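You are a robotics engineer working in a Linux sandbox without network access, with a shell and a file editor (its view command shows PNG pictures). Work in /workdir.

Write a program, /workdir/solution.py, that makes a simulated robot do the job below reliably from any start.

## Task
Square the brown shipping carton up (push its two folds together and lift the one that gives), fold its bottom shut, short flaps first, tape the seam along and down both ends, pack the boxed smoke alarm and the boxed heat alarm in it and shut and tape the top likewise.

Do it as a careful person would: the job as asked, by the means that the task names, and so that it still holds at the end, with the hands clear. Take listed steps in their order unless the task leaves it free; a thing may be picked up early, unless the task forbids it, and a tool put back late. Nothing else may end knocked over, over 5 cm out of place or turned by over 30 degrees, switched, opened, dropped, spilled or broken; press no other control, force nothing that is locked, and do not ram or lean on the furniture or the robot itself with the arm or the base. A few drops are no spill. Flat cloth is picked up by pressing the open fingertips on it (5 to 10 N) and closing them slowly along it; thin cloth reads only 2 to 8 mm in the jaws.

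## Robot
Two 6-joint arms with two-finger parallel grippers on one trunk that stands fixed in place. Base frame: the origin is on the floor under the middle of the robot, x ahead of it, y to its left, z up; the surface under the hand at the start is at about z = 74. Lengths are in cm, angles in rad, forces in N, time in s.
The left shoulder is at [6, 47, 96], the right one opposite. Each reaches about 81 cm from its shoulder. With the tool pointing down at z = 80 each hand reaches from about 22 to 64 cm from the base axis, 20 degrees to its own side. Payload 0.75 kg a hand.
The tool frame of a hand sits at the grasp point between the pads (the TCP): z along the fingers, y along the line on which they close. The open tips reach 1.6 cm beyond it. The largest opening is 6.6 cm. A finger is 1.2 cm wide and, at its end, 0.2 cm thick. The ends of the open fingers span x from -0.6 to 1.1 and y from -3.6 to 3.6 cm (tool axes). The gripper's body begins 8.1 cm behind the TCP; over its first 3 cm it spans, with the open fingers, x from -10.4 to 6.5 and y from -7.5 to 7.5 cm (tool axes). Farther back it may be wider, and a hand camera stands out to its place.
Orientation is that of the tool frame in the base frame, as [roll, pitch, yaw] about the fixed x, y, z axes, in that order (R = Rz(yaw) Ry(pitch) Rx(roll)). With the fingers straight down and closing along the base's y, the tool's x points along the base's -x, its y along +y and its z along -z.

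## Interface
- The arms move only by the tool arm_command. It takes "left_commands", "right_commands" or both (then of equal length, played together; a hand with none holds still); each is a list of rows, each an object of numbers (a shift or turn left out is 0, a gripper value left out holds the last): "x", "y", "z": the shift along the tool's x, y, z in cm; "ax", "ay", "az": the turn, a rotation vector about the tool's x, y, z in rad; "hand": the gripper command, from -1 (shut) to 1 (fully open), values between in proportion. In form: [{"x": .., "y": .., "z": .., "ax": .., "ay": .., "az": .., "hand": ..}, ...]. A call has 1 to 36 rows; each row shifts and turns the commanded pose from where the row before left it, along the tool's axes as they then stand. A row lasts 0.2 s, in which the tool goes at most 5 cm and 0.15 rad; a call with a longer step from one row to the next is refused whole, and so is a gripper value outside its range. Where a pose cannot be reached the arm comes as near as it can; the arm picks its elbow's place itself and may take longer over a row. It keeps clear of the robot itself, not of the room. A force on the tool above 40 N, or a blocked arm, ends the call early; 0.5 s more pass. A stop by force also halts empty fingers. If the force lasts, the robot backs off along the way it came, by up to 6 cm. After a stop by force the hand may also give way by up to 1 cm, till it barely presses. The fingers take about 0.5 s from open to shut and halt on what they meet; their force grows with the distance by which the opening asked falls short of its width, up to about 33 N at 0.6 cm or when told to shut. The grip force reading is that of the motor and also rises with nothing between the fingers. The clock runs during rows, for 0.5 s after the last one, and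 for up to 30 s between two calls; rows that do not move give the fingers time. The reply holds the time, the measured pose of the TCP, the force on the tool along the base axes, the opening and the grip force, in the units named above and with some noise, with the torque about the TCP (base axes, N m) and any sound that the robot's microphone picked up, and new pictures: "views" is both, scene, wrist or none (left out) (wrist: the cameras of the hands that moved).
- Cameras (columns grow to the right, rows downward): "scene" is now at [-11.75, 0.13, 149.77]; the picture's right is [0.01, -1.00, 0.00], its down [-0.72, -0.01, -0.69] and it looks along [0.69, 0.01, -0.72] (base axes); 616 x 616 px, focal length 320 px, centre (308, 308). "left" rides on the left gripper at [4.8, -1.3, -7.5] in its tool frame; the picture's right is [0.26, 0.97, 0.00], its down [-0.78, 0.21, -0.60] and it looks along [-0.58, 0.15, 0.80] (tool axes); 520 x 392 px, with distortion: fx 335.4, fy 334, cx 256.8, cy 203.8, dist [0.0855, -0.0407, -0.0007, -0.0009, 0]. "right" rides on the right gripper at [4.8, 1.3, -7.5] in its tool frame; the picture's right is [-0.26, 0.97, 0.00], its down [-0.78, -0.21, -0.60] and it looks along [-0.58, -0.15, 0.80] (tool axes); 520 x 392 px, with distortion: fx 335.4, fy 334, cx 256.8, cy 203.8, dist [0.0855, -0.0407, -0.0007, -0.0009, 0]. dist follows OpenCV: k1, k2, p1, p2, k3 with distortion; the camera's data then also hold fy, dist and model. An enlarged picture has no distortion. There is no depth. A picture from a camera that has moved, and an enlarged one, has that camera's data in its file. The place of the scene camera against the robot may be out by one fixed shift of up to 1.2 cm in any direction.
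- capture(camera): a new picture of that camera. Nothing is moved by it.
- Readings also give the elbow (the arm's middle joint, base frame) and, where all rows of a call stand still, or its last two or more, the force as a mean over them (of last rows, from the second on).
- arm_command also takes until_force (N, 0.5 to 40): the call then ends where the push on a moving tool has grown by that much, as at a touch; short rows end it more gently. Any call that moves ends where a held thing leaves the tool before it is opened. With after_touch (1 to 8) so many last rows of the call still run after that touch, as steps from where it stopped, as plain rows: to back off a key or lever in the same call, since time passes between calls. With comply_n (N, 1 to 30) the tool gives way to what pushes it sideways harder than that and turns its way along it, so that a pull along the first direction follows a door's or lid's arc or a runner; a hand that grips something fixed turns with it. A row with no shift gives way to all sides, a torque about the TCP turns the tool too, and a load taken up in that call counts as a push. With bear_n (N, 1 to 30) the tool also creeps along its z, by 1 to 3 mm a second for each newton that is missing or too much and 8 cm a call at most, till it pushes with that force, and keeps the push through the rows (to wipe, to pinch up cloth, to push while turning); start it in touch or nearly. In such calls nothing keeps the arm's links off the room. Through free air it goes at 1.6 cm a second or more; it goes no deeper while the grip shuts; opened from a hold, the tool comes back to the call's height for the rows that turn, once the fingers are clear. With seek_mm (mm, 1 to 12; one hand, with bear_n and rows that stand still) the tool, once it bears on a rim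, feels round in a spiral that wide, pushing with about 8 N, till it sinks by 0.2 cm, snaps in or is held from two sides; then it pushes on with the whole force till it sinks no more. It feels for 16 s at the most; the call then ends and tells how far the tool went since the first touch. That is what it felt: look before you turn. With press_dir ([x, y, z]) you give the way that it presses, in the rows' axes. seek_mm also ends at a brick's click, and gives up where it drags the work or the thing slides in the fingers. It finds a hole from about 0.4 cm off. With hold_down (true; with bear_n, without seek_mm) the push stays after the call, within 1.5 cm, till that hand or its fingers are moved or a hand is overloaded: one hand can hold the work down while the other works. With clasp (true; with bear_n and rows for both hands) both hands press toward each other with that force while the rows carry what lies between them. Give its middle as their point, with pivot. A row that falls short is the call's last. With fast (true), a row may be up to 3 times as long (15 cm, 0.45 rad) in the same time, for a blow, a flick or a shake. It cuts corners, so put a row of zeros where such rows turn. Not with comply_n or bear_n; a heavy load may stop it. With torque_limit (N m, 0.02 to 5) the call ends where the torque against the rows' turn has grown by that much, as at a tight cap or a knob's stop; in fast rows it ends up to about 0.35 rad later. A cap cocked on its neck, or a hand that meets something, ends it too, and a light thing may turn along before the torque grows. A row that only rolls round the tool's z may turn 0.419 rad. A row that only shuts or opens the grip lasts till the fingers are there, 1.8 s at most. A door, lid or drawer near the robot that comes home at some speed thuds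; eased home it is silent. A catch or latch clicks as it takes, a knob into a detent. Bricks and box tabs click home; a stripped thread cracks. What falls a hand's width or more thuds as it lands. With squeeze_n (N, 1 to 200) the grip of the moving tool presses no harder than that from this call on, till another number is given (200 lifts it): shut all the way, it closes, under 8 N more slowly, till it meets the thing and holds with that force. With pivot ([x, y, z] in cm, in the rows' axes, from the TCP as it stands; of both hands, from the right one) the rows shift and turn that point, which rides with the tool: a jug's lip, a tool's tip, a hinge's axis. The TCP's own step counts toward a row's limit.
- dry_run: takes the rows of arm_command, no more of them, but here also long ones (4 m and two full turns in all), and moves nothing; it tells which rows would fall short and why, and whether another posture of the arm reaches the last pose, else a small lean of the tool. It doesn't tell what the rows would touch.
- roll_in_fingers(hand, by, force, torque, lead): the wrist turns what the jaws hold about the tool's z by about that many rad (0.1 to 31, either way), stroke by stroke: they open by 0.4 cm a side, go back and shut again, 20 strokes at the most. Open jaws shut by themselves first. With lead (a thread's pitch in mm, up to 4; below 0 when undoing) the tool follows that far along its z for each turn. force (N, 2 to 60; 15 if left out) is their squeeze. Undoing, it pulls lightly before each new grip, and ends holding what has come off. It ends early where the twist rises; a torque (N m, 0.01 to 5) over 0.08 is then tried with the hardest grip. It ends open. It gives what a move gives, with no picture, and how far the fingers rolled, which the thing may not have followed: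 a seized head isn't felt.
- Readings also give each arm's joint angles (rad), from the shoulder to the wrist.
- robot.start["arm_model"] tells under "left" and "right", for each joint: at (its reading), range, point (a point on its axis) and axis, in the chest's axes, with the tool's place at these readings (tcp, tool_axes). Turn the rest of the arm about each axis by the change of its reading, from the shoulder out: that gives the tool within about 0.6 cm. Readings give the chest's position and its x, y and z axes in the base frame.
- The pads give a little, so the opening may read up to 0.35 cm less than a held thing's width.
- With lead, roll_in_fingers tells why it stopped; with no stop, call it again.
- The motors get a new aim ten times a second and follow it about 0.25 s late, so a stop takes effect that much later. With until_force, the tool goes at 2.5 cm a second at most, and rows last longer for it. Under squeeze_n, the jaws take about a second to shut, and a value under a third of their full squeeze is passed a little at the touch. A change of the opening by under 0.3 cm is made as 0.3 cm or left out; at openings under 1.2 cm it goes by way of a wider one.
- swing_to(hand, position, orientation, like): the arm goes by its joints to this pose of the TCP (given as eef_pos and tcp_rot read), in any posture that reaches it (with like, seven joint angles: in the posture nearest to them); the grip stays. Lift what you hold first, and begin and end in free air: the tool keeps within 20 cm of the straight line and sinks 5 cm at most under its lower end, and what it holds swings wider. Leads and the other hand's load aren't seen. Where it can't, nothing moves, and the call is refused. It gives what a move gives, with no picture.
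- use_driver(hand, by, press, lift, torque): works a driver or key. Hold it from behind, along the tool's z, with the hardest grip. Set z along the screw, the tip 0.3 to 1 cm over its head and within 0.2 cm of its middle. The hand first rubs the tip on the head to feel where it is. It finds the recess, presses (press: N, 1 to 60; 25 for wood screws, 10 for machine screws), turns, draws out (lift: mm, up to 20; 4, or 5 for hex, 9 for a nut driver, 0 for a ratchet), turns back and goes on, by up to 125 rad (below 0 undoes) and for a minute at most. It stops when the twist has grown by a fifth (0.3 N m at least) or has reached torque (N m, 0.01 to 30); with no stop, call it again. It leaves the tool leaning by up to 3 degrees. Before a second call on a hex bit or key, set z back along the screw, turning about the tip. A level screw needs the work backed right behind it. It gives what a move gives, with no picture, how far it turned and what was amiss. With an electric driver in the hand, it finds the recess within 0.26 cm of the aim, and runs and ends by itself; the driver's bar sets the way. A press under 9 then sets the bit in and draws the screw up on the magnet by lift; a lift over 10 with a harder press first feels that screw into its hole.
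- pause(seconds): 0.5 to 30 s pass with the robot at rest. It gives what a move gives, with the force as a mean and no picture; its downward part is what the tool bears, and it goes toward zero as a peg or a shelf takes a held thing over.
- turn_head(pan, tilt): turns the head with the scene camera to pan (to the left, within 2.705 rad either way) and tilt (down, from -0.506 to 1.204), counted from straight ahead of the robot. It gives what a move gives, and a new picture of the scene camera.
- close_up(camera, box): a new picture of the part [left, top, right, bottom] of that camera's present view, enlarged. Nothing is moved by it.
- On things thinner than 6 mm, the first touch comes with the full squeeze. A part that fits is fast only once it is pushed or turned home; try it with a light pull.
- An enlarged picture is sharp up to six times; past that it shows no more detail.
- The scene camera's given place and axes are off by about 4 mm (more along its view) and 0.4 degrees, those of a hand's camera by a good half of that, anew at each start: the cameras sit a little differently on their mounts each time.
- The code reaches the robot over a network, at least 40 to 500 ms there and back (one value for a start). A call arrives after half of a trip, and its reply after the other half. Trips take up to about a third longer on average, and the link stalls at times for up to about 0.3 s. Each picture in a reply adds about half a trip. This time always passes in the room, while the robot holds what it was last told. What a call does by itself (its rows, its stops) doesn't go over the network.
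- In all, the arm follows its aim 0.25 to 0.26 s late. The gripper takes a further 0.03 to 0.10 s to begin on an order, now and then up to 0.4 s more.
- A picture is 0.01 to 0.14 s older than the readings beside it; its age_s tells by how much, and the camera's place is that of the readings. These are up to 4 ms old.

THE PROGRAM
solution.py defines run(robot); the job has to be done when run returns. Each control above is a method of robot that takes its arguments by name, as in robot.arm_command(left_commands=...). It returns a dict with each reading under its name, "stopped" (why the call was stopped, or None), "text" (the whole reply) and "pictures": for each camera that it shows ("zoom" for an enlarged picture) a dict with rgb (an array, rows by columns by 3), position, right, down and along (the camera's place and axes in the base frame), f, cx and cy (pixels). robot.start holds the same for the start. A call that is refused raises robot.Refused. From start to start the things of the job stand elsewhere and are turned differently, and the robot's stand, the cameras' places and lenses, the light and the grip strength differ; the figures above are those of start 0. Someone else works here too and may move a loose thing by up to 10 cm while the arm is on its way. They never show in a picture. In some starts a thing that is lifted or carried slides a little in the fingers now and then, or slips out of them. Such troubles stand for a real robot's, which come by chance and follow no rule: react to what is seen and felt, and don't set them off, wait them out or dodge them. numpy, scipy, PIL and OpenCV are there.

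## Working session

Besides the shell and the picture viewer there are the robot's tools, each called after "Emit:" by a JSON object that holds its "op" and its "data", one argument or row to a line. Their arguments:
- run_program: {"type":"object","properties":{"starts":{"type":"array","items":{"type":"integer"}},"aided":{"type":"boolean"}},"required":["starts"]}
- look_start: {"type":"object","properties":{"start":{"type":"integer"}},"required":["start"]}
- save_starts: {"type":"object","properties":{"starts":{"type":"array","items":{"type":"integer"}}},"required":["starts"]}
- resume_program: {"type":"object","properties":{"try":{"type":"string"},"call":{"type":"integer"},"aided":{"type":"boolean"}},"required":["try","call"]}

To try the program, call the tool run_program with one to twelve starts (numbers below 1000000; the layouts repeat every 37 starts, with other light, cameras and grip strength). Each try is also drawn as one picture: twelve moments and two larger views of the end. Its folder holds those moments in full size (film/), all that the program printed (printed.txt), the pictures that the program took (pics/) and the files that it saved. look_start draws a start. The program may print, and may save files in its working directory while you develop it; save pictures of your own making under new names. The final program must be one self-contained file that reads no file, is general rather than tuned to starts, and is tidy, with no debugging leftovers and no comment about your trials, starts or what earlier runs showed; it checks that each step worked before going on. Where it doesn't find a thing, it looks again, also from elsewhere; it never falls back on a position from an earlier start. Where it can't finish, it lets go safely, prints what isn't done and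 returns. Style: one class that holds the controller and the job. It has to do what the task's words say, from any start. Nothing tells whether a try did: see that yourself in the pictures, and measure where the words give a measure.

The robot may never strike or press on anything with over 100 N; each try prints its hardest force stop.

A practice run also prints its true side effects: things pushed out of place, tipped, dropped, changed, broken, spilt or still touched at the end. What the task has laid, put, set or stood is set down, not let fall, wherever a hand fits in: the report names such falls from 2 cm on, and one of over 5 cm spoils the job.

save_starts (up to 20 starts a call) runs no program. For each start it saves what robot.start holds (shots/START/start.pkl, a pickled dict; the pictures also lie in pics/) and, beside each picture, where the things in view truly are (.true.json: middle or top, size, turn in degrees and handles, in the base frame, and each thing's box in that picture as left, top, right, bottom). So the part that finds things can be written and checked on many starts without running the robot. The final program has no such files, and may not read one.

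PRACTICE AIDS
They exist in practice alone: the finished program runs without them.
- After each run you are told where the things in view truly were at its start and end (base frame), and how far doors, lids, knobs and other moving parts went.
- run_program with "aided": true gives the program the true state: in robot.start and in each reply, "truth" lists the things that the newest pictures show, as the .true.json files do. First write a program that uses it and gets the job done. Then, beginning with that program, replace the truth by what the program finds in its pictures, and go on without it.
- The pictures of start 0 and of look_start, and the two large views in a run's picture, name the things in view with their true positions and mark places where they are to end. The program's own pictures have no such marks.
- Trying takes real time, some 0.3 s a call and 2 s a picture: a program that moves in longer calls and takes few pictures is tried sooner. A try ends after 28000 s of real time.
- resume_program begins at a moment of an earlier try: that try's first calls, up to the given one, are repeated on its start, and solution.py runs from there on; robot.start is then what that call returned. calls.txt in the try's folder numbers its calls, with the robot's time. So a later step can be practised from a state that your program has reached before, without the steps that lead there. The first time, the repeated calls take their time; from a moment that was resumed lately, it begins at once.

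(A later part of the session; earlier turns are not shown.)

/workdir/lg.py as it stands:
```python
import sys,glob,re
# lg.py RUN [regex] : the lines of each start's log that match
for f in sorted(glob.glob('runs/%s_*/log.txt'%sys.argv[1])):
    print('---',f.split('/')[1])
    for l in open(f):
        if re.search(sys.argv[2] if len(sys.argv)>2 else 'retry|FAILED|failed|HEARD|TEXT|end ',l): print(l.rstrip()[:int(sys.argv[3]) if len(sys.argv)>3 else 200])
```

Emit:
{"op": "run_program", "data": {
  "starts": [11,17,18,19,21,22,23,24],
  "aided": true
}}

```text
start 11: the program ran to its end; ended at 975 s after 527 calls; force stops 1, the hardest at 40 N; side effects: none; picture: runs/106_start11/film.png
truly, at the start (base frame, cm): boxed smoke alarm middle [34.7, 11.5, 79.2], turned 169.0 degrees; brown shipping carton inside top [30.7, -11.9, 82.8], turned -80.0 degrees; boxed heat alarm middle [53.6, 9.1, 79.2], turned 33.0 degrees; brown shipping carton back wall middle [39.2, -27.7, 75.2], turned to 178.0 degrees (shut 90.0, open 0.0); brown shipping carton back bottom flap middle [28.7, -29.5, 75.2], turned to 0.0 degrees (shut 90.0, open 0.0); brown shipping carton back top flap middle [49.7, -25.9, 75.2], turned to 0.0 degrees (shut 90.0, open 0.0); brown shipping carton front bottom flap middle [25.9, -12.7, 74.2], turned to 0.0 degrees (shut 90.0, open 0.0); brown shipping carton left wall middle [35.7, -7.5, 74.9], turned to 2.0 degrees (shut 90.0, open 0.0); brown shipping carton left bottom flap middle [25.6, -9.2, 74.9], turned to 0.0 degrees (shut 90.0, open 0.0); brown shipping carton front top flap middle [46.8, -9.1, 74.2], turned to 0.0 degrees (shut 90.0, open 0.0); brown shipping carton left top flap middle [45.8, -5.7, 74.9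], turned to 0.0 degrees (shut 90.0, open 0.0); red tape gun middle [47.4, -53.8, 76.9], turned 5.0 degrees
truly, at the end (base frame, cm): brown shipping carton middle [43.3, -8.0, 80.5], turned -40.0 degrees; brown shipping carton back top flap middle [35.0, -18.0, 86.8], turned to 90.1 degrees (shut 90.0, open 0.0); brown shipping carton right top flap middle [43.8, -19.7, 86.4], turned to 89.9 degrees (shut 90.0, open 0.0); brown shipping carton back wall middle [32.2, -21.3, 80.5], turned to 90.1 degrees (shut 90.0, open 0.0); brown shipping carton front top flap middle [40.5, -11.3, 86.8], turned to 90.2 degrees (shut 90.0, open 0.0); brown shipping carton right wall middle [47.1, -22.5, 80.5], turned to 89.9 degrees (shut 90.0, open 0.0); brown shipping carton left top flap middle [31.7, -9.6, 86.4], turned to 89.9 degrees (shut 90.0, open 0.0); red tape gun middle [48.1, -54.1, 76.9], turned 4.0 degrees
truly, parts that move: brown shipping carton back wall turns from 90 (shut) to 0 (open) degrees: 178 at the start, 45 to 178 on the way, 90.1 at the end; brown shipping carton back bottom flap turns from 90 (shut) to 0 (open) degrees: 0 at the start, -4.3 to 90.3 on the way, 90 at the end; brown shipping carton back top flap turns from 90 (shut) to 0 (open) degrees: 0 at the start, -8.9 to 90.3 on the way, 90.1 at the end; brown shipping carton front bottom flap turns from 90 (shut) to 0 (open) degrees: 0 at the start, -4.2 to 90.3 on the way, 90 at the end; brown shipping carton left wall turns from 90 (shut) to 0 (open) degrees: 2 at the start, 2 to 135 on the way, 89.9 at the end; brown shipping carton left bottom flap turns from 90 (shut) to 0 (open) degrees: 0 at the start, 0 to 99.2 on the way, 89.7 at the end; brown shipping carton front top flap turns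 from 90 (shut) to 0 (open) degrees: 0 at the start, -9.4 to 90.2 on the way, 90.2 at the end; brown shipping carton left top flap turns from 90 (shut) to 0 (open) degrees: 0 at the start, 0 to 97.9 on the way, 89.9 at the end
230 retry tape the tape broke  | (37.9 -14.1 88.9|50) wall 90 B 90 - 90 90 T 0 - 1 1 gun x 0.3 tilt 88
  TEXT 243 stopped in row 7 (right hand): the force on the tool passed its limit at 40 N (the readings are from after the
527 end  | (37.8 -14.7 80.5|50) wall - B - - - 90 T 90 90 90 90

start 17: the program ran to its end; ended at 879 s after 483 calls; force stops 0; side effects: none; picture: runs/106_start17/film.png
truly, at the start (base frame, cm): brown shipping carton middle [38.0, -15.0, 74.2], turned -77.0 degrees; boxed smoke alarm middle [39.9, 11.8, 79.2], turned 75.0 degrees; brown shipping carton inside top [32.5, -16.3, 82.8], turned -77.0 degrees; boxed heat alarm middle [52.1, 14.0, 79.2], turned -132.0 degrees; brown shipping carton left bottom flap middle [27.3, -13.9, 74.9], turned to 0.0 degrees (shut 90.0, open 0.0); brown shipping carton front bottom flap middle [27.7, -17.4, 74.2], turned to 0.0 degrees (shut 90.0, open 0.0); brown shipping carton left wall middle [37.2, -11.6, 74.9], turned to 2.0 degrees (shut 90.0, open 0.0); brown shipping carton back bottom flap middle [31.5, -34.0, 75.2], turned to 0.0 degrees (shut 90.0, open 0.0); brown shipping carton left top flap middle [47.2, -9.3, 74.9], turned to 0.0 degrees (shut 90.0, open 0.0); brown shipping carton back wall middle [41.9, -31.6, 75.2], turned to 178.0 degrees (shut 90.0, open 0.0); brown shipping carton front top flap middle [48.4, -12.6, 74.2], turned to 0.0 degrees (shut 90.0, open 0.0); brown shipping carton back top flap middle [52.2, -29.2, 75.2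], turned to 0.0 degrees (shut 90.0, open 0.0)
truly, at the end (base frame, cm): brown shipping carton middle [43.5, -7.9, 80.5], turned -42.0 degrees; boxed smoke alarm middle [41.9, -18.2, 79.9], turned -43.0 degrees; brown shipping carton inside top [37.7, -14.3, 74.8], turned -42.0 degrees; boxed heat alarm middle [33.3, -10.3, 79.9], turned -42.0 degrees; brown shipping carton back top flap middle [34.7, -17.6, 86.8], turned to 89.9 degrees (shut 90.0, open 0.0); brown shipping carton right top flap middle [43.5, -19.6, 86.4], turned to 89.7 degrees (shut 90.0, open 0.0); brown shipping carton back wall middle [31.8, -20.7, 80.5], turned to 90.1 degrees (shut 90.0, open 0.0); brown shipping carton front top flap middle [40.6, -11.1, 86.9], turned to 89.3 degrees (shut 90.0, open 0.0); brown shipping carton right wall middle [46.7, -22.5, 80.5], turned to 89.9 degrees (shut 90.0, open 0.0); brown shipping carton left top flap middle [31.8, -9.0, 86.4], turned to 89.7 degrees (shut 90.0, open 0.0); red tape gun middle [43.0, -53.5, 76.9], turned 5.0 degrees
truly, parts that move: brown shipping carton left bottom flap turns from 90 (shut) to 0 (open) degrees: 0 at the start, 0 to 100.3 on the way, 89.7 at the end; brown shipping carton front bottom flap turns from 90 (shut) to 0 (open) degrees: 0 at the start, -4.2 to 90.3 on the way, 90 at the end; brown shipping carton left wall turns from 90 (shut) to 0 (open) degrees: 2 at the start, 2 to 134.8 on the way, 89.9 at the end; brown shipping carton back bottom flap turns from 90 (shut) to 0 (open) degrees: 0 at the start, -3.4 to 90.1 on the way, 90 at the end; brown shipping carton left top flap turns from 90 (shut) to 0 (open) degrees: 0 at the start, 0 to 97.9 on the way, 89.7 at the end; brown shipping carton back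 wall turns from 90 (shut) to 0 (open) degrees: 178 at the start, 45.2 to 178 on the way, 90.1 at the end; brown shipping carton front top flap turns from 90 (shut) to 0 (open) degrees: 0 at the start, -7.6 to 90 on the way, 89.3 at the end; brown shipping carton back top flap turns from 90 (shut) to 0 (open) degrees: 0 at the start, -8.7 to 90.3 on the way, 89.9 at the end
252 retry tape a thing slipped out of the fingers  | (37.8 -14.3 88.9|51) wall - B - - 90 - T - - 1 -
483 end  | (37.6 -14.3 80.5|48) wall - B - - - 90 T 90 90 89 90

start 18: the program ran to its end; ended at 809 s after 442 calls; force stops 0; side effects: none; picture: runs/106_start18/film.png
truly, at the start (base frame, cm): brown shipping carton middle [44.0, -5.5, 74.2], turned -90.0 degrees; boxed smoke alarm middle [48.3, 14.7, 79.2], turned -145.0 degrees; brown shipping carton inside top [38.3, -5.5, 82.8], turned -90.0 degrees; boxed heat alarm middle [48.6, 25.2, 79.2], turned 161.0 degrees; brown shipping carton front bottom flap middle [33.4, -5.5, 74.2], turned to 0.0 degrees (shut 90.0, open 0.0); brown shipping carton left bottom flap middle [33.8, -2.0, 74.9], turned to 0.0 degrees (shut 90.0, open 0.0); brown shipping carton back bottom flap middle [33.4, -22.5, 75.2], turned to 0.0 degrees (shut 90.0, open 0.0); brown shipping carton left wall middle [44.0, -2.0, 74.9], turned to 2.0 degrees (shut 90.0, open 0.0); brown shipping carton back wall middle [44.0, -22.5, 75.2], turned to 178.0 degrees (shut 90.0, open 0.0); brown shipping carton left top flap middle [54.2, -2.0, 74.9], turned to 0.0 degrees (shut 90.0, open 0.0); brown shipping carton front top flap middle [54.6, -5.5, 74.2], turned to 0.0 degrees (shut 90.0, open 0.0); brown shipping carton back top flap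 middle [54.6, -22.5, 75.2], turned to 0.0 degrees (shut 90.0, open 0.0)
truly, at the end (base frame, cm): brown shipping carton middle [43.9, -7.5, 80.6], turned -42.0 degrees; boxed smoke alarm middle [42.4, -18.0, 80.0], turned -41.0 degrees; brown shipping carton inside top [38.2, -14.0, 74.9], turned -42.0 degrees; boxed heat alarm middle [33.8, -10.3, 80.0], turned 139.0 degrees; brown shipping carton back top flap middle [35.3, -17.4, 86.8], turned to 90.0 degrees (shut 90.0, open 0.0); brown shipping carton right top flap middle [44.0, -19.3, 86.5], turned to 89.8 degrees (shut 90.0, open 0.0); brown shipping carton back wall middle [32.4, -20.6, 80.5], turned to 90.2 degrees (shut 90.0, open 0.0); brown shipping carton front top flap middle [41.0, -10.8, 86.9], turned to 90.1 degrees (shut 90.0, open 0.0); brown shipping carton right wall middle [47.3, -22.1, 80.6], turned to 89.8 degrees (shut 90.0, open 0.0); brown shipping carton left top flap middle [32.3, -8.9, 86.5], turned to 89.8 degrees (shut 90.0, open 0.0); red tape gun middle [47.8, -48.3, 76.9], turned 7.0 degrees; brown shipping carton back bottom flap middle [35.3, -17.3, 74.2], turned to 89.5 degrees (shut 90.0, open 0.0)
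truly, parts that move: brown shipping carton front bottom flap turns from 90 (shut) to 0 (open) degrees: 0 at the start, -1 to 90 on the way, 89.5 at the end; brown shipping carton left bottom flap turns from 90 (shut) to 0 (open) degrees: 0 at the start, 0 to 92.1 on the way, 89.7 at the end; brown shipping carton back bottom flap turns from 90 (shut) to 0 (open) degrees: 0 at the start, -2.6 to 90.1 on the way, 89.5 at the end; brown shipping carton left wall turns from 90 (shut) to 0 (open) degrees: 2 at the start, 2 to 134.4 on the way, 89.8 at the end; brown shipping carton back wall turns from 90 (shut) to 0 (open) degrees: 178 at the start, 45.6 to 178 on the way, 90.2 at the end; brown shipping carton left top flap turns from 90 (shut) to 0 (open) degrees: 0 at the start, 0 to 96.2 on the way, 89.8 at the end; brown shipping carton front top flap turns from 90 (shut) to 0 (open) degrees: 0 at the start, -6.7 to 90.1 on the way, 90.1 at the end; brown shipping carton back top flap turns from 90 (shut) to 0 (open) degrees: 0 at the start, -6.2 to 90.1 on the way, 90 at the end
442 end  | (38.1 -14.1 80.5|49) wall - B - - - 90 T 90 90 90 90

start 19: the program ran to its end; ended at 978 s after 450 calls; force stops 0; side effects: none; picture: runs/106_start19/film.png
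truly, at the start (base frame, cm): boxed smoke alarm middle [38.1, 12.5, 79.2], turned 178.0 degrees; brown shipping carton inside top [33.9, -9.4, 82.8], turned -92.0 degrees; boxed heat alarm middle [60.7, 11.9, 79.2], turned 23.0 degrees; brown shipping carton left bottom flap middle [29.5, -5.7, 74.9], turned to 0.0 degrees (shut 90.0, open 0.0); brown shipping carton front bottom flap middle [29.0, -9.2, 74.2], turned to 0.0 degrees (shut 90.0, open 0.0); brown shipping carton left wall middle [39.8, -6.1, 74.9], turned to 2.0 degrees (shut 90.0, open 0.0); brown shipping carton back bottom flap middle [28.3, -26.2, 75.2], turned to 0.0 degrees (shut 90.0, open 0.0); brown shipping carton back wall middle [38.9, -26.6, 75.2], turned to 178.0 degrees (shut 90.0, open 0.0); brown shipping carton left top flap middle [50.0, -6.5, 74.9], turned to 0.0 degrees (shut 90.0, open 0.0); brown shipping carton front top flap middle [50.2, -10.1, 74.2], turned to 0.0 degrees (shut 90.0, open 0.0); brown shipping carton back top flap middle [49.5, -27.0, 75.2], turned to 0.0 degrees (shut 90.0, open 0.0); carton leaflet middle [69.6, -18.1, 87.3], turned -82.0 degrees
truly, at the end (base frame, cm): brown shipping carton middle [44.1, -8.0, 80.5], turned -41.0 degrees; brown shipping carton back top flap middle [35.6, -17.9, 86.8], turned to 90.1 degrees (shut 90.0, open 0.0); brown shipping carton right top flap middle [44.4, -19.7, 86.4], turned to 89.8 degrees (shut 90.0, open 0.0); brown shipping carton back wall middle [32.7, -21.2, 80.5], turned to 90.2 degrees (shut 90.0, open 0.0); brown shipping carton front top flap middle [41.2, -11.2, 86.8], turned to 90.1 degrees (shut 90.0, open 0.0); brown shipping carton left top flap middle [32.4, -9.4, 86.4], turned to 89.8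 degrees (shut 90.0, open 0.0); brown shipping carton right wall middle [47.6, -22.5, 80.5], turned to 89.8 degrees (shut 90.0, open 0.0); red tape gun middle [43.1, -53.8, 76.9], turned 3.0 degrees
truly, parts that move: brown shipping carton left bottom flap turns from 90 (shut) to 0 (open) degrees: 0 at the start, 0 to 101.3 on the way, 89.7 at the end; brown shipping carton front bottom flap turns from 90 (shut) to 0 (open) degrees: 0 at the start, -3.6 to 90.3 on the way, 90 at the end; brown shipping carton left wall turns from 90 (shut) to 0 (open) degrees: 2 at the start, 2 to 135 on the way, 89.8 at the end; brown shipping carton back bottom flap turns from 90 (shut) to 0 (open) degrees: 0 at the start, -5 to 90.3 on the way, 90 at the end; brown shipping carton back wall turns from 90 (shut) to 0 (open) degrees: 178 at the start, 45 to 178 on the way, 90.2 at the end; brown shipping carton left top flap turns from 90 (shut) to 0 (open) degrees: 0 at the start, 0 to 97.8 on the way, 89.8 at the end; brown shipping carton front top flap turns from 90 (shut) to 0 (open) degrees: 0 at the start, -9 to 90.1 on the way, 90.1 at the end; brown shipping carton back top flap turns from 90 (shut) to 0 (open) degrees: 0 at the start, -7.9 to 90.3 on the way, 90.1 at the end
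450 end  | (38.4 -14.6 80.5|49) wall - B - - - 90 T 90 90 90 90

start 21: the program ran to its end; ended at 794 s after 436 calls; force stops 0; side effects: none; picture: runs/106_start21/film.png
truly, at the start (base frame, cm): boxed smoke alarm middle [36.4, 11.9, 79.2], turned 14.0 degrees; brown shipping carton inside top [34.4, -7.6, 82.8], turned -78.0 degrees; boxed heat alarm middle [54.9, 16.3, 79.2], turned 180.0 degrees; brown shipping carton front bottom flap middle [29.6, -8.7, 74.2], turned to 0.0 degrees (shut 90.0, open 0.0); brown shipping carton left bottom flap middle [29.3, -5.2, 74.9], turned to 0.0 degrees (shut 90.0, open 0.0); brown shipping carton back bottom flap middle [33.2, -25.3, 75.2], turned to 0.0 degrees (shut 90.0, open 0.0); brown shipping carton left wall middle [39.3, -3.0, 74.9], turned to 2.0 degrees (shut 90.0, open 0.0); brown shipping carton back wall middle [43.6, -23.1, 75.2], turned to 178.0 degrees (shut 90.0, open 0.0); brown shipping carton left top flap middle [49.3, -0.9, 74.9], turned to 0.0 degrees (shut 90.0, open 0.0); brown shipping carton front top flap middle [50.4, -4.2, 74.2], turned to 0.0 degrees (shut 90.0, open 0.0); brown shipping carton back top flap middle [54.0, -20.8, 75.2], turned to 0.0 degrees (shut 90.0, open 0.0)
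truly, at the end (base frame, cm): brown shipping carton middle [43.5, -7.8, 80.5], turned -43.0 degrees; boxed smoke alarm middle [42.6, -18.0, 79.9], turned -44.0 degrees; boxed heat alarm middle [34.4, -10.0, 79.9], turned -42.0 degrees; brown shipping carton back top flap middle [34.7, -17.4, 86.8], turned to 90.1 degrees (shut 90.0, open 0.0); brown shipping carton right top flap middle [43.4, -19.5, 86.4], turned to 90.0 degrees (shut 90.0, open 0.0); brown shipping carton back wall middle [31.7, -20.6, 80.5], turned to 90.3 degrees (shut 90.0, open 0.0); brown shipping carton right wall middle [46.6, -22.4, 80.5], turned to 89.7 degrees (shut 90.0, open 0.0); brown shipping carton front top flap middle [40.5, -11.0, 86.8], turned to 90.3 degrees (shut 90.0, open 0.0); brown shipping carton left top flap middle [31.8, -8.8, 86.4], turned to 90.0 degrees (shut 90.0, open 0.0); red tape gun middle [47.8, -58.9, 76.9], turned 6.0 degrees
truly, parts that move: brown shipping carton front bottom flap turns from 90 (shut) to 0 (open) degrees: 0 at the start, -4.9 to 90.3 on the way, 90 at the end; brown shipping carton left bottom flap turns from 90 (shut) to 0 (open) degrees: 0 at the start, 0 to 106.5 on the way, 89.7 at the end; brown shipping carton back bottom flap turns from 90 (shut) to 0 (open) degrees: 0 at the start, -3.2 to 90.3 on the way, 90 at the end; brown shipping carton left wall turns from 90 (shut) to 0 (open) degrees: 2 at the start, 2 to 135 on the way, 89.7 at the end; brown shipping carton back wall turns from 90 (shut) to 0 (open) degrees: 178 at the start, 45 to 178 on the way, 90.3 at the end; brown shipping carton left top flap turns from 90 (shut) to 0 (open) degrees: 0 at the start, 0 to 98 on the way, 90 at the end; brown shipping carton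 front top flap turns from 90 (shut) to 0 (open) degrees: 0 at the start, -6.4 to 90.3 on the way, 90.3 at the end; brown shipping carton back top flap turns from 90 (shut) to 0 (open) degrees: 0 at the start, -7.1 to 90.3 on the way, 90.1 at the end
436 end  | (37.6 -14.2 80.5|47) wall - B - - - 90 T 90 90 90 90

start 22: the program ran to its end; ended at 839 s after 476 calls; force stops 0; side effects: none; picture: runs/106_start22/film.png
truly, at the start (base frame, cm): brown shipping carton middle [47.3, -10.0, 74.2], turned -90.0 degrees; boxed smoke alarm middle [32.7, 12.4, 79.2], turned 73.0 degrees; brown shipping carton inside top [41.6, -10.0, 82.8], turned -90.0 degrees; boxed heat alarm middle [47.5, 12.1, 79.2], turned 43.0 degrees; brown shipping carton front bottom flap middle [36.6, -10.0, 74.2], turned to 0.0 degrees (shut 90.0, open 0.0); brown shipping carton left bottom flap middle [37.0, -6.5, 74.9], turned to 0.0 degrees (shut 90.0, open 0.0); brown shipping carton back bottom flap middle [36.7, -27.0, 75.2], turned to 0.0 degrees (shut 90.0, open 0.0); brown shipping carton left wall middle [47.2, -6.4, 74.9], turned to 2.0 degrees (shut 90.0, open 0.0); brown shipping carton back wall middle [47.4, -26.9, 75.2], turned to 178.0 degrees (shut 90.0, open 0.0); brown shipping carton left top flap middle [57.5, -6.4, 74.9], turned to 0.0 degrees (shut 90.0, open 0.0); brown shipping carton front top flap middle [57.9, -9.9, 74.2], turned to 0.0 degrees (shut 90.0, open 0.0); brown shipping carton back top flap middle [58.0, -26.9, 75.2], turned to 0.0 degrees (shut 90.0, open 0.0)
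truly, at the end (base frame, cm): brown shipping carton middle [43.4, -7.9, 80.5], turned -39.0 degrees; boxed smoke alarm middle [41.9, -18.0, 79.9], turned -39.0 degrees; boxed heat alarm middle [33.7, -11.0, 79.9], turned 143.0 degrees; brown shipping carton back top flap middle [35.1, -18.0, 86.8], turned to 89.8 degrees (shut 90.0, open 0.0); brown shipping carton right top flap middle [44.0, -19.6, 86.4], turned to 89.7 degrees (shut 90.0, open 0.0); brown shipping carton back wall middle [32.4, -21.3, 80.5], turned to 90.1 degrees (shut 90.0, open 0.0); brown shipping carton front top flap middle [40.6, -11.2, 86.8], turned to 89.8 degrees (shut 90.0, open 0.0); brown shipping carton left top flap middle [31.8, -9.6, 86.4], turned to 89.7 degrees (shut 90.0, open 0.0); brown shipping carton right wall middle [47.3, -22.3, 80.5], turned to 89.9 degrees (shut 90.0, open 0.0); red tape gun middle [48.0, -48.4, 76.9], turned 6.0 degrees
truly, parts that move: brown shipping carton front bottom flap turns from 90 (shut) to 0 (open) degrees: 0 at the start, -3.4 to 90.3 on the way, 90 at the end; brown shipping carton left bottom flap turns from 90 (shut) to 0 (open) degrees: 0 at the start, 0 to 92.4 on the way, 89.7 at the end; brown shipping carton back bottom flap turns from 90 (shut) to 0 (open) degrees: 0 at the start, -3 to 90 on the way, 90 at the end; brown shipping carton left wall turns from 90 (shut) to 0 (open) degrees: 2 at the start, 2 to 134.4 on the way, 89.9 at the end; brown shipping carton back wall turns from 90 (shut) to 0 (open) degrees: 178 at the start, 45.6 to 178 on the way, 90.1 at the end; brown shipping carton left top flap turns from 90 (shut) to 0 (open) degrees: 0 at the start, 0 to 97.4 on the way, 89.7 at the end; brown shipping carton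 front top flap turns from 90 (shut) to 0 (open) degrees: 0 at the start, -6.7 to 89.8 on the way, 89.8 at the end; brown shipping carton back top flap turns from 90 (shut) to 0 (open) degrees: 0 at the start, -9.6 to 90.3 on the way, 89.8 at the end
476 end  | (37.9 -14.6 80.5|51) wall - B - - - 90 T 90 90 90 90

start 23: the program ran to its end; ended at 647 s after 381 calls; force stops 0; side effects: sh smoke is still touched; sh smoke was dropped, not set down; boxed smoke alarm was let fall 11 cm into its place; picture: runs/106_start23/film.png
truly, at the start (base frame, cm): boxed smoke alarm middle [34.6, 9.2, 79.2], turned 108.0 degrees; brown shipping carton inside top [34.7, -17.2, 82.8], turned -73.0 degrees; boxed heat alarm middle [55.4, 6.4, 79.2], turned -167.0 degrees; brown shipping carton left wall middle [39.2, -12.2, 74.9], turned to 2.0 degrees (shut 90.0, open 0.0); brown shipping carton left bottom flap middle [29.4, -15.2, 74.9], turned to 0.0 degrees (shut 90.0, open 0.0); brown shipping carton front bottom flap middle [30.0, -18.7, 74.2], turned to 0.0 degrees (shut 90.0, open 0.0); brown shipping carton back wall middle [45.2, -31.8, 75.2], turned to 178.0 degrees (shut 90.0, open 0.0); brown shipping carton left top flap middle [48.9, -9.2, 74.9], turned to 0.0 degrees (shut 90.0, open 0.0); brown shipping carton back bottom flap middle [35.0, -34.9, 75.2], turned to 0.0 degrees (shut 90.0, open 0.0); brown shipping carton front top flap middle [50.3, -12.4, 74.2], turned to 0.0 degrees (shut 90.0, open 0.0); brown shipping carton back top flap middle [55.3, -28.7, 75.2], turned to 0.0 degrees (shut 90.0, open 0.0); carton leaflet middle [73.7, -15.4, 87.3], turned -91.0 degrees
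truly, at the end (base frame, cm): brown shipping carton middle [46.4, -4.3, 80.5], turned -87.0 degrees; boxed smoke alarm middle [-2.7, -1.0, 85.9], turned 90.0 degrees; boxed heat alarm middle [37.6, 0.8, 79.9], turned 93.0 degrees; brown shipping carton back top flap middle [29.0, -5.2, 91.1], turned to -1.2 degrees (shut 90.0, open 0.0); brown shipping carton back wall middle [29.1, -5.2, 80.5], turned to 90.1 degrees (shut 90.0, open 0.0); brown shipping carton left top flap middle [37.1, 7.5, 90.7], turned to 0.0 degrees (shut 90.0, open 0.0); brown shipping carton left wall middle [37.1, 7.5, 80.5], turned to 89.9 degrees (shut 90.0, open 0.0)
truly, parts that move: brown shipping carton left wall turns from 90 (shut) to 0 (open) degrees: 2 at the start, 2 to 135 on the way, 89.9 at the end; brown shipping carton left bottom flap turns from 90 (shut) to 0 (open) degrees: 0 at the start, 0 to 100.4 on the way, 89.8 at the end; brown shipping carton front bottom flap turns from 90 (shut) to 0 (open) degrees: 0 at the start, -2.5 to 90.3 on the way, 90 at the end; brown shipping carton back wall turns from 90 (shut) to 0 (open) degrees: 178 at the start, 45 to 178 on the way, 90.1 at the end; brown shipping carton left top flap turns from 90 (shut) to 0 (open) degrees: 0 at the start, 0 to 0 on the way, 0 at the end; brown shipping carton back bottom flap turns from 90 (shut) to 0 (open) degrees: 0 at the start, -4.8 to 90.3 on the way, 90 at the end; brown shipping carton front top flap turns from 90 (shut) to 0 (open) degrees: 0 at the start, -9.1 to 2.4 on the way, -4.3 at the end; brown shipping carton back top flap turns from 90 (shut) to 0 (open) degrees: 0 at the start, -7.3 to 3.8 on the way, -1.2 at the end
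332 retry pack_box a thing slipped out of the fingers  | (37.8 -4.8 80.5|3) wall - B - - - - T 0 - - -1
349 retry pack_box the right hand missed what it was to take  | (37.8 -4.8 80.5|3) [37.1  7.5 80.5] [29.1 -5.2 80.5] wall 90 B - - - 90 T 0 - - -1
365 retry pack_box the right hand missed what it was to take  | (37.8 -4.8 80.5|3) [37.1  7.5 80.5] [29.1 -5.2 80.5] wall 90 B - - - 90 T 0 - - -1
FAILED Trouble('the right hand missed what it was to take') ['pack:892', 'persist:660', 'pack_box:875', 'take_box:827', 'grip:600']
381 failed  | (37.8 -4.8 80.5|3) [37.1  7.5 80.5] [29.1 -5.2 80.5] wall 90 B - - - 90 T 0 - - -1

start 24: the program ran to its end; ended at 810 s after 446 calls; force stops 0; side effects: none; picture: runs/106_start24/film.png
truly, at the start (base frame, cm): boxed smoke alarm middle [37.6, 9.0, 79.2], turned -17.0 degrees; brown shipping carton inside top [32.8, -12.1, 82.8], turned -91.0 degrees; boxed heat alarm middle [60.8, 3.9, 79.2], turned 156.0 degrees; brown shipping carton back wall middle [38.3, -29.2, 75.2], turned to 178.0 degrees (shut 90.0, open 0.0); brown shipping carton back top flap middle [48.9, -29.3, 75.2], turned to 0.0 degrees (shut 90.0, open 0.0); brown shipping carton back bottom flap middle [27.7, -29.1, 75.2], turned to 0.0 degrees (shut 90.0, open 0.0); brown shipping carton left wall middle [38.5, -8.7, 74.9], turned to 2.0 degrees (shut 90.0, open 0.0); brown shipping carton front top flap middle [49.1, -12.3, 74.2], turned to 0.0 degrees (shut 90.0, open 0.0); brown shipping carton left top flap middle [48.8, -8.8, 74.9], turned to 0.0 degrees (shut 90.0, open 0.0); brown shipping carton front bottom flap middle [27.9, -12.1, 74.2], turned to 0.0 degrees (shut 90.0, open 0.0); brown shipping carton left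 bottom flap middle [28.3, -8.6, 74.9], turned to 0.0 degrees (shut 90.0, open 0.0); carton leaflet middle [77.8, -34.3, 87.3], turned -87.0 degrees; red tape gun middle [47.4, -58.8, 76.9], turned 5.0 degrees
truly, at the end (base frame, cm): brown shipping carton middle [43.2, -7.9, 80.5], turned -39.0 degrees; brown shipping carton back top flap middle [35.0, -18.1, 86.8], turned to 90.0 degrees (shut 90.0, open 0.0); brown shipping carton right top flap middle [43.9, -19.6, 86.4], turned to 89.8 degrees (shut 90.0, open 0.0); brown shipping carton back wall middle [32.3, -21.4, 80.5], turned to 90.1 degrees (shut 90.0, open 0.0); brown shipping carton front top flap middle [40.5, -11.3, 86.8], turned to 90.0 degrees (shut 90.0, open 0.0); brown shipping carton left top flap middle [31.6, -9.7, 86.4], turned to 89.8 degrees (shut 90.0, open 0.0); brown shipping carton right wall middle [47.2, -22.4, 80.5], turned to 89.9 degrees (shut 90.0, open 0.0); red tape gun middle [48.1, -58.4, 76.9], turned 5.0 degrees
truly, parts that move: brown shipping carton back wall turns from 90 (shut) to 0 (open) degrees: 178 at the start, 45 to 178 on the way, 90.1 at the end; brown shipping carton back top flap turns from 90 (shut) to 0 (open) degrees: 0 at the start, -9.7 to 90.3 on the way, 90 at the end; brown shipping carton back bottom flap turns from 90 (shut) to 0 (open) degrees: 0 at the start, -4 to 90.2 on the way, 90 at the end; brown shipping carton left wall turns from 90 (shut) to 0 (open) degrees: 2 at the start, 2 to 135 on the way, 89.9 at the end; brown shipping carton front top flap turns from 90 (shut) to 0 (open) degrees: 0 at the start, -8.5 to 90 on the way, 90 at the end; brown shipping carton left top flap turns from 90 (shut) to 0 (open) degrees: 0 at the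 start, 0 to 97.8 on the way, 89.8 at the end; brown shipping carton front bottom flap turns from 90 (shut) to 0 (open) degrees: 0 at the start, -5.6 to 90.3 on the way, 90 at the end; brown shipping carton left bottom flap turns from 90 (shut) to 0 (open) degrees: 0 at the start, 0 to 98.3 on the way, 89.7 at the end
446 end  | (37.8 -14.6 80.5|51) wall - B - - - 90 T 90 90 90 90
```

```bash
cd /workdir && sed -n '/7 packing/,$p' runs/106_start23/log.txt | cut -c1-190 | head -32; sed -n 322,334p runs/106_start23/calls.txt; python3 lg.py 106 "packed|folded" 50 | awk '{printf "%s ", $NF; if ($1=="---") printf "\n"}'
```

```text
== 277 t=508 7 packing the alarms
278 seen carton (38.0 -4.8 86.4|3) 0.93 3.55  ERR 0.42 0.35 -0.0 | (37.6 -5.2 80.5|3) wall - B - - - - T 0 0 0 1
282 still (38.0 -4.8 86.4|3) (38.1 -5.0 86.4|3) 621.67 623.08 0.87  
284 pinched [0.27, 0.27]  
288 spread  
290 seen smoke alarm (-2.0 -0.4 83.3|91) 0.87  ERR 0.40 0.11 -0.3
292 seen heat alarm (9.0 -0.2 83.3|91) 0.83  ERR 0.36 0.21 0.3
293 seen carton (38.1 -4.4 86.4|3) 0.90 -0.61  ERR 0.37 0.34 0.4 | (37.8 -4.7 80.5|3) wall - B - - - - T 0 0 - -1
294 packed heat alarm 0  
296 seen heat alarm (9.0 -0.2 83.3|91) 0.83  ERR 0.36 0.21 0.2
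302 still (9.0 -0.2 83.3|91) (9.0 -0.2 83.3|91) 29.27 29.27 0.37  
307 still (38.1 -4.4 86.4|3) (38.1 -4.3 86.4|3) 532.85 533.15 0.73  
310 over [37.91  1.25 95.59]  
317 seen carton (38.1 -4.4 86.4|3) 0.76 2.85  ERR 0.35 0.34 0.5 | (37.8 -4.7 80.5|3) wall - B - - - - T 0 0 - -1
318 packed heat alarm 25  
319 seen carton (38.1 -4.4 86.4|4) 0.77 3.86  ERR 0.36 0.32 0.7 | (37.8 -4.7 80.5|3) wall - B - - - - T 0 0 - -1
320 packed smoke alarm 0  
322 seen smoke alarm (-2.0 -0.4 83.3|91) 0.90  ERR 0.40 0.11 -0.3
328 still (-2.0 -0.4 83.3|91) (-2.0 -0.4 83.3|91) 24.37 24.38 0.30  
  TEXT 331 stopped in row 7 (right hand): the held thing left the tool; the commanded pose is now the measured one
332 retry pack_box a thing slipped out of the fingers  | (37.8 -4.8 80.5|3) wall - B - - - - T 0 - - -1
337 seen carton (38.1 -4.4 86.4|3) 0.76 2.73  ERR 0.34 0.34 0.4 | (37.8 -4.7 80.5|3) wall - B - - - - T 0 0 -4 -1
338 packed smoke alarm 0  
340 seen smoke alarm (-5.8 -0.4 83.3|90) 0.40  ERR -3.07 0.61 0.2
346 still (-5.8 -0.4 83.3|90) (-5.8 -0.4 83.3|90) 10.50 10.62 0.13  
349 retry pack_box the right hand missed what it was to take  | (37.8 -4.8 80.5|3) [37.1  7.5 80.5] [29.1 -5.2 80.5] wall 90 B - - - 90 T 0 - - -1
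354 seen carton (38.1 -4.4 86.4|4) 0.77 3.19  ERR 0.37 0.30 0.7 | (37.8 -4.7 80.5|3) wall - B - - - - T 0 0 -4 -1
355 packed smoke alarm 0  
357 seen smoke alarm (-5.8 -0.4 83.3|90) 0.41  ERR -3.06 0.60 0.0
362 still (-5.8 -0.4 83.3|90) (-5.8 -0.4 83.3|90) 10.55 10.68 0.13  
365 retry pack_box the right hand missed what it was to take  | (37.8 -4.8 80.5|3) [37.1  7.5 80.5] [29.1 -5.2 80.5] wall 90 B - - - 90 T 0 - - -1
370 seen carton (38.1 -4.4 86.4|4) 0.77 3.43  ERR 0.38 0.31 0.8 | (37.8 -4.7 80.5|3) wall - B - - - - T 0 0 -4 -1
322 561.3 s close_up
323 567.3 s arm_command
324 568.3 s arm_command
325 569.1 s arm_command
326 569.9 s arm_command
327 570.6 s arm_command
328 570.7 s close_up
329 572.5 s arm_command
330 573.9 s arm_command
331 576.5 s arm_command
332 576.5 s close_up
333 577.6 s arm_command
334 578.7 s arm_command
106_start11 
72.35 0 22 0 25 76.40 106_start17 
76.53 0 22 0 26 82.47 106_start18 
78.36 0 31 0 36 80.73 106_start19 
64.94 0 22 0 25 76.93 106_start21 
70.55 0 35 0 34 70.04 106_start22 
79.80 0 36 0 38 82.84 106_start23 
74.31 0 25 0 0 0 0 106_start24 
71.66 0 26 0 31 75.34 
```

View /workdir/runs/106_start23/film.png

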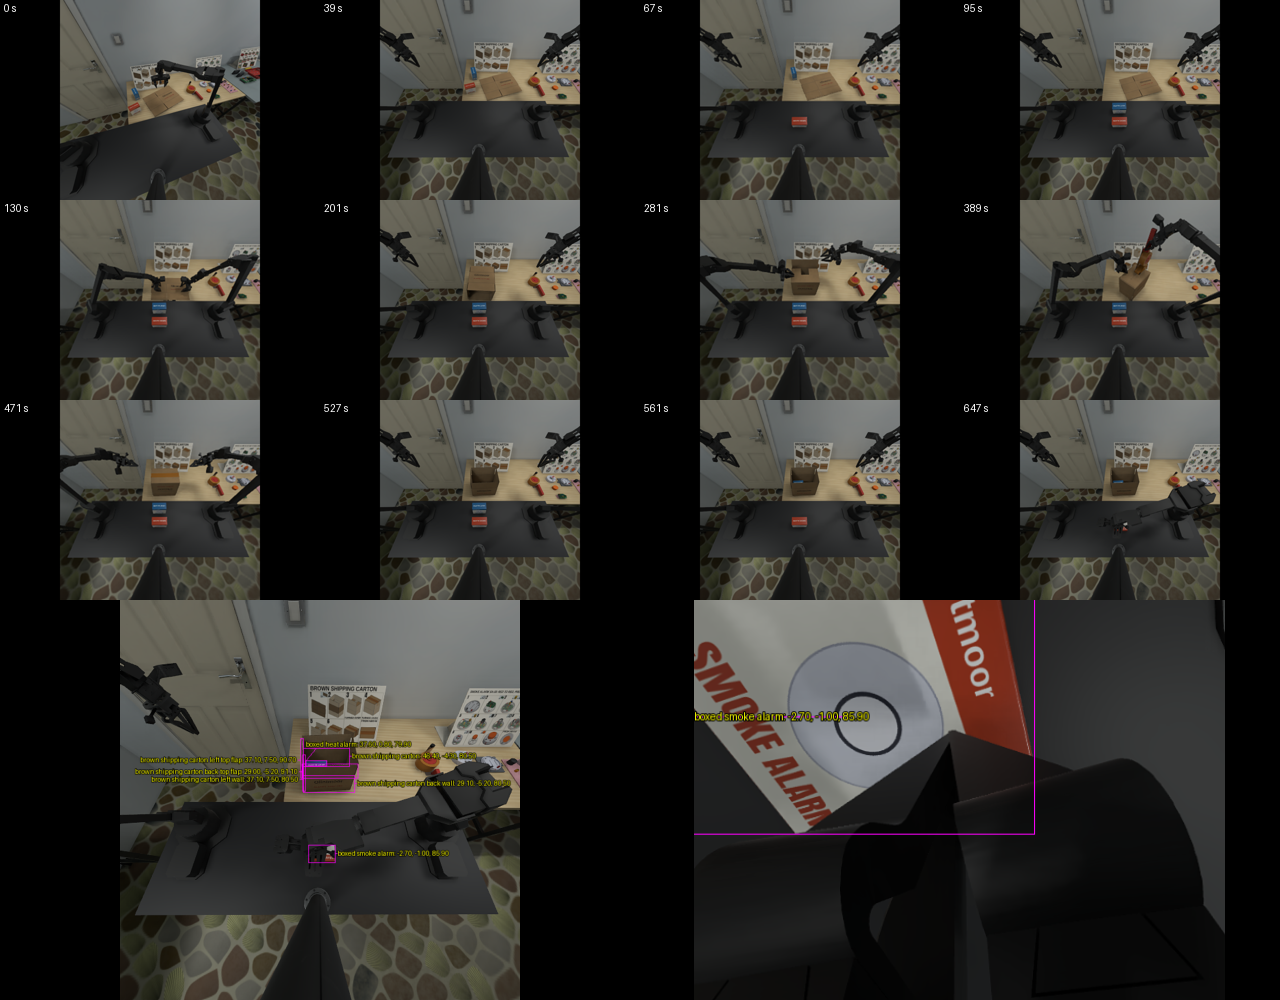

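```bash
cd /workdir && for r in 102_start11 102_start1 098_start0 106_start17 106_start23; do echo "-- $r"; grep -B3 -A3 "slipped out" runs/$r/log.txt | cut -c1-140 | grep -v "^--"; done; sed -n '/roll/p;/retry/p;/TEXT/p;/gun held/p' runs/106_start11/log.txt | cut -c1-130 | head -24
```

```text
-- 102_start11
47 seen heat alarm (53.4 8.8 74.0|32) 0.58  ERR -0.22 -0.27 -1.3
51 still (53.4 8.8 74.0|32) (53.5 8.9 74.0|32) 36.28 36.61 0.37  
  TEXT 54 stopped in row 6 (left hand): the held thing left the tool; the commanded pose is now the measured one
55 retry park_boxes a thing slipped out of the fingers  |  [35.7 -7.5 74.9] [ 39.2 -27.7  75.2] wall 2 B 0 - 0 0 T 0 - 0 0
60 seen smoke alarm (-2.2 -0.2 83.3|90) 0.90  ERR -0.14 0.49 -1.2
62 seen heat alarm (54.5 9.0 74.0|23) 0.59  ERR -0.21 -0.34 -1.5
67 still (54.5 9.0 74.0|23) (54.5 9.0 74.0|23) 51.84 52.06 0.53  
-- 102_start1
381 seen tape gun (48.0 -42.5 74.0|13) 0.92  ERR 0.47 0.46 0.2
385 still (48.0 -42.5 74.0|13) (47.9 -42.5 74.0|13) 149.20 149.36 0.90  
  TEXT 390 stopped in row 6 (right hand): the held thing left the tool; the commanded pose is now the measured one
391 retry tape a thing slipped out of the fingers  | (37.2 -14.6 80.5|46) wall 90 B 90 - 90 90 T 90 90 90 90
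400 seen carton (37.8 -14.4 86.4|47) 0.85 61.89  ERR 0.69 0.07 1.1 | (37.2 -14.4 80.5|46) wall - B - 90 - 90 T 88 88 52 52
401 seen carton (37.9 -14.4 86.4|47) 0.85 63.97  ERR 0.71 0.05 1.3 | (37.2 -14.4 80.5|46) wall - B - 90 - 90 T 88 88 52 52
402 taped -1.00  
-- 098_start0
220 roll [15.  6. 30.] [ 0.42 -0.12  0.63]  
  HEARD 226 heard: thud
  TEXT 226 stopped in row 5 (right hand): the held thing left the tool; the commanded pose is now the measured one
227 retry tape a thing slipped out of the fingers thud | (37.8 -14.7 88.9|49) wall - B - - 90 90 T - - 1 -
239 seen carton (38.1 -14.4 94.8|50) 0.95  ERR 0.26 0.22 0.8 | (37.8 -14.6 88.9|49) wall 90 B 90 90 90 90 T - - 1 -
241 held shut [-0.63  7.62  0.58]  
242 seen carton (38.1 -14.5 94.8|49) 0.67  ERR 0.30 0.42 -0.0 | (37.8 -14.9 88.9|49) wall 90 B 90 90 90 90 T 0 - 3 -1
-- 106_start17
244 roll [12.5 -5.1 44. ] [ 0.37 -0.05  0.18] snap 
245 roll [15.5  6.  30. ] [ 0.28 -0.55  0.2 ]  
  TEXT 251 stopped in row 9 (right hand): the held thing left the tool; the commanded pose is now the measured one
252 retry tape a thing slipped out of the fingers  | (37.8 -14.3 88.9|51) wall - B - - 90 - T - - 1 -
258 seen carton (38.5 -14.4 94.8|53) 0.90 48.52  ERR 0.67 -0.14 1.4 | (37.8 -14.2 88.9|51) wall 90 B 90 90 90 90 T - - 1 -
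259 taped 1.00  
261 seen tape gun (43.8 -60.3 74.0|31) 0.93  ERR 0.27 0.37 1.5
-- 106_start23
322 seen smoke alarm (-2.0 -0.4 83.3|91) 0.90  ERR 0.40 0.11 -0.3
328 still (-2.0 -0.4 83.3|91) (-2.0 -0.4 83.3|91) 24.37 24.38 0.30  
  TEXT 331 stopped in row 7 (right hand): the held thing left the tool; the commanded pose is now the measured one
332 retry pack_box a thing slipped out of the fingers  | (37.8 -4.8 80.5|3) wall - B - - - - T 0 - - -1
337 seen carton (38.1 -4.4 86.4|3) 0.76 2.73  ERR 0.34 0.34 0.4 | (37.8 -4.7 80.5|3) wall - B - - - - T 0 0 -4 -1
338 packed smoke alarm 0  
340 seen smoke alarm (-5.8 -0.4 83.3|90) 0.40  ERR -3.07 0.61 0.2
  TEXT 111 stopped in row 8 (right hand): the held thing left the tool; the commanded pose is now the measured one
201 gun held [-4.7  -1.69  5.18] [  0.   -16.51  -0.  ] 0.83  
206 roll [-13.4  -4.7  -5. ] [0.27 1.34 0.05] rip 
207 roll [-12.1  -1.5  -5. ] [ 0.06  0.54 -0.08] rip 
208 roll [-11.5   0.   -5. ] [-0.1   0.4  -0.06] rip 
209 roll [-11.5   0.4  -5. ] [0.08 0.36 0.12]  
210 roll [-11.5   0.8  -5. ] [0.42 0.85 0.6 ] rip 
211 roll [-11.5   1.2  -5. ] [0.37 0.86 0.49]  
212 roll [-11.5   1.6  -5. ] [0.73 3.87 0.26]  
213 roll [-8.3  1.6 -5. ] [-0.43 -0.33 -0.52]  
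214 roll [-1.1  1.1 -5. ] [-0.18 -0.22 -0.04] snap 
219 roll [10.9  1.  35. ] [ 0.01 -0.44 -0.01] rip, rip, rip 
220 roll [12.7  1.  50. ] [-0.01 -0.51  0.05] rip 
221 roll [13.5  1.  56. ] [ 0.1  -0.37 -0.03]  
222 roll [14.  1. 56.] [-0.05  0.03 -0.89]  
223 roll [14.5  1.  56. ] [-0.16 -0.   -0.86]  
224 roll [15.  1. 56.] [-0.15  0.04 -1.  ]  
225 roll [15.5  1.  56. ] [-0.2   0.07 -1.04]  
226 roll [16.  1. 56.] [-0.18  0.12 -1.06]  
227 roll [16.5  1.  56. ] [-0.15  0.2  -1.07]  
228 roll [17.  1. 56.] [-0.08  0.11 -1.1 ]  
229 roll [16.4 -1.5 65. ] [ 0.51 -2.12  0.69] rip 
230 retry tape the tape broke  | (37.9 -14.1 88.9|50) wall 90 B 90 - 90 90 T 0 - 1 1 gun x 0.3 tilt 88
  TEXT 243 stopped in row 7 (right hand): the force on the tool passed its limit at 40 N (the readings are from after the
```

```bash
cd /workdir && cat v9.py | head -30; python3 - <<'EOF'
import cv2,glob,numpy as np
fs=['runs/106_start23/g340_smoke_alarm.png','runs/106_start23/g292_heat_alarm.png']+sorted(glob.glob('runs/106_start23/g0*_heat_alarm.png'))[:1]
cv2.imwrite('m.png',np.hstack([cv2.resize(cv2.imread(f),(420,420)) for f in fs]))
EOF
```

```text
exec(open('vt.py').read().split("if __name__")[0])
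def loadg(f):
    f=glob.glob('runs/'+f+'.json')[0]; j=json.load(open(f)); p={k:(np.array(v) if isinstance(v,list) and k not in('truth','tool') else v) for k,v in j.items()}; p['rgb']=cv2.imread(f[:-4]+'png')[:,:,::-1]
    return View(p,p['corr'],p['tint']),{t['name'].replace('brown shipping carton ',''):t for t in j['truth'] or []},j
ims=[]
for i in range(4):
    v,T,j=loadg('078*/g*show%d'%i); pose=Aim(*map(np.array,j['tool']))
    g,share=v.fit_grasp(gun_shape,pose,GUN_GRASP._replace(rot=ry(-GUN_SAG)@GUN_GRASP.rot))
    F=Frame.held(pose,g); t=T['red tape gun']
    print(g.pos,np.degrees(rotvec(g.rot@GUN_GRASP.rot.T)),share,'centre err',F.origin+F.rot@GUN_MIDDLE-t['centre'],'tilt',np.degrees(np.arccos(F.rot[2,2])),t['tilt'],'roller',g.rot.T@(GUN_ROLLER-g.pos))
    ims.append(draw(v,gun_shape,F))
sheet(ims,4,420)
```

View /workdir/m.png

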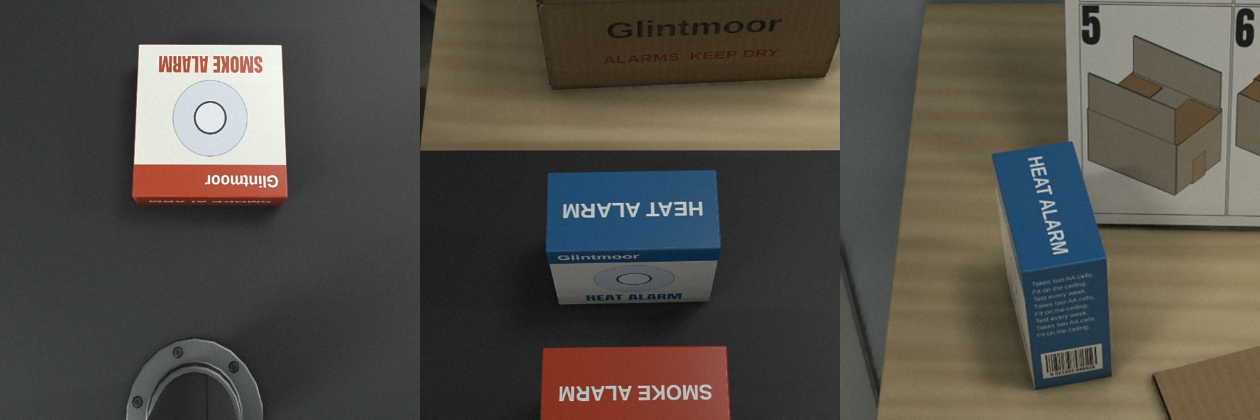

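```bash
cd /workdir && grep -h "gun held" runs/10[0-6]*/log.txt | python3 -c "
import sys,re,numpy as np
R=np.array([[float(x) for x in re.findall(r'-?\d+\.?\d*',l)[1:8]] for l in sys.stdin]); np.set_printoptions(precision=2,suppress=True,linewidth=150)
print(len(R)); print(np.percentile(R[:,[0,2,4,6]],[0,3,50,97,100],axis=0))"; sed -n '/def draw/,/def sheet/p' vt.py; grep -n "def sheet" -A6 vt.py
```

```text
55
[[ -5.27   2.49 -16.51   0.45]
 [ -5.09   2.52  -9.43   0.46]
 [ -4.73   2.85  -3.81   0.5 ]
 [ -4.2    3.19  -0.5    0.56]
 [ -4.18   5.18   0.78   0.83]]
def draw(v,shape,place,*form):
    im=(255*(v.picture['rgb'][:,:,::-1]/255.)**.7).astype(np.uint8).copy()
    for c,S in shape(place.local(v.position),*form).items():
        for s in S: cv2.polylines(im,[cv2.convexHull((16*(v.pixels(place.origin+s@place.rot.T)-.5)).astype(np.int32))],True,(0,255,0),1,cv2.LINE_AA,4)
    return im
def sheet(ims,cols=3,S=420):
14:def sheet(ims,cols=3,S=420):
15-    ims=[cv2.resize(i,(S,S),interpolation=cv2.INTER_AREA) for i in ims]
16-    while len(ims)%cols: ims.append(ims[0]*0)
17-    cv2.imwrite('m.png',np.vstack([np.hstack(ims[i:i+cols]) for i in range(0,len(ims),cols)]))
18-if __name__=='__main__':
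19-    ims=[]
20-    def rep(n,v,shape,g,*form):
```

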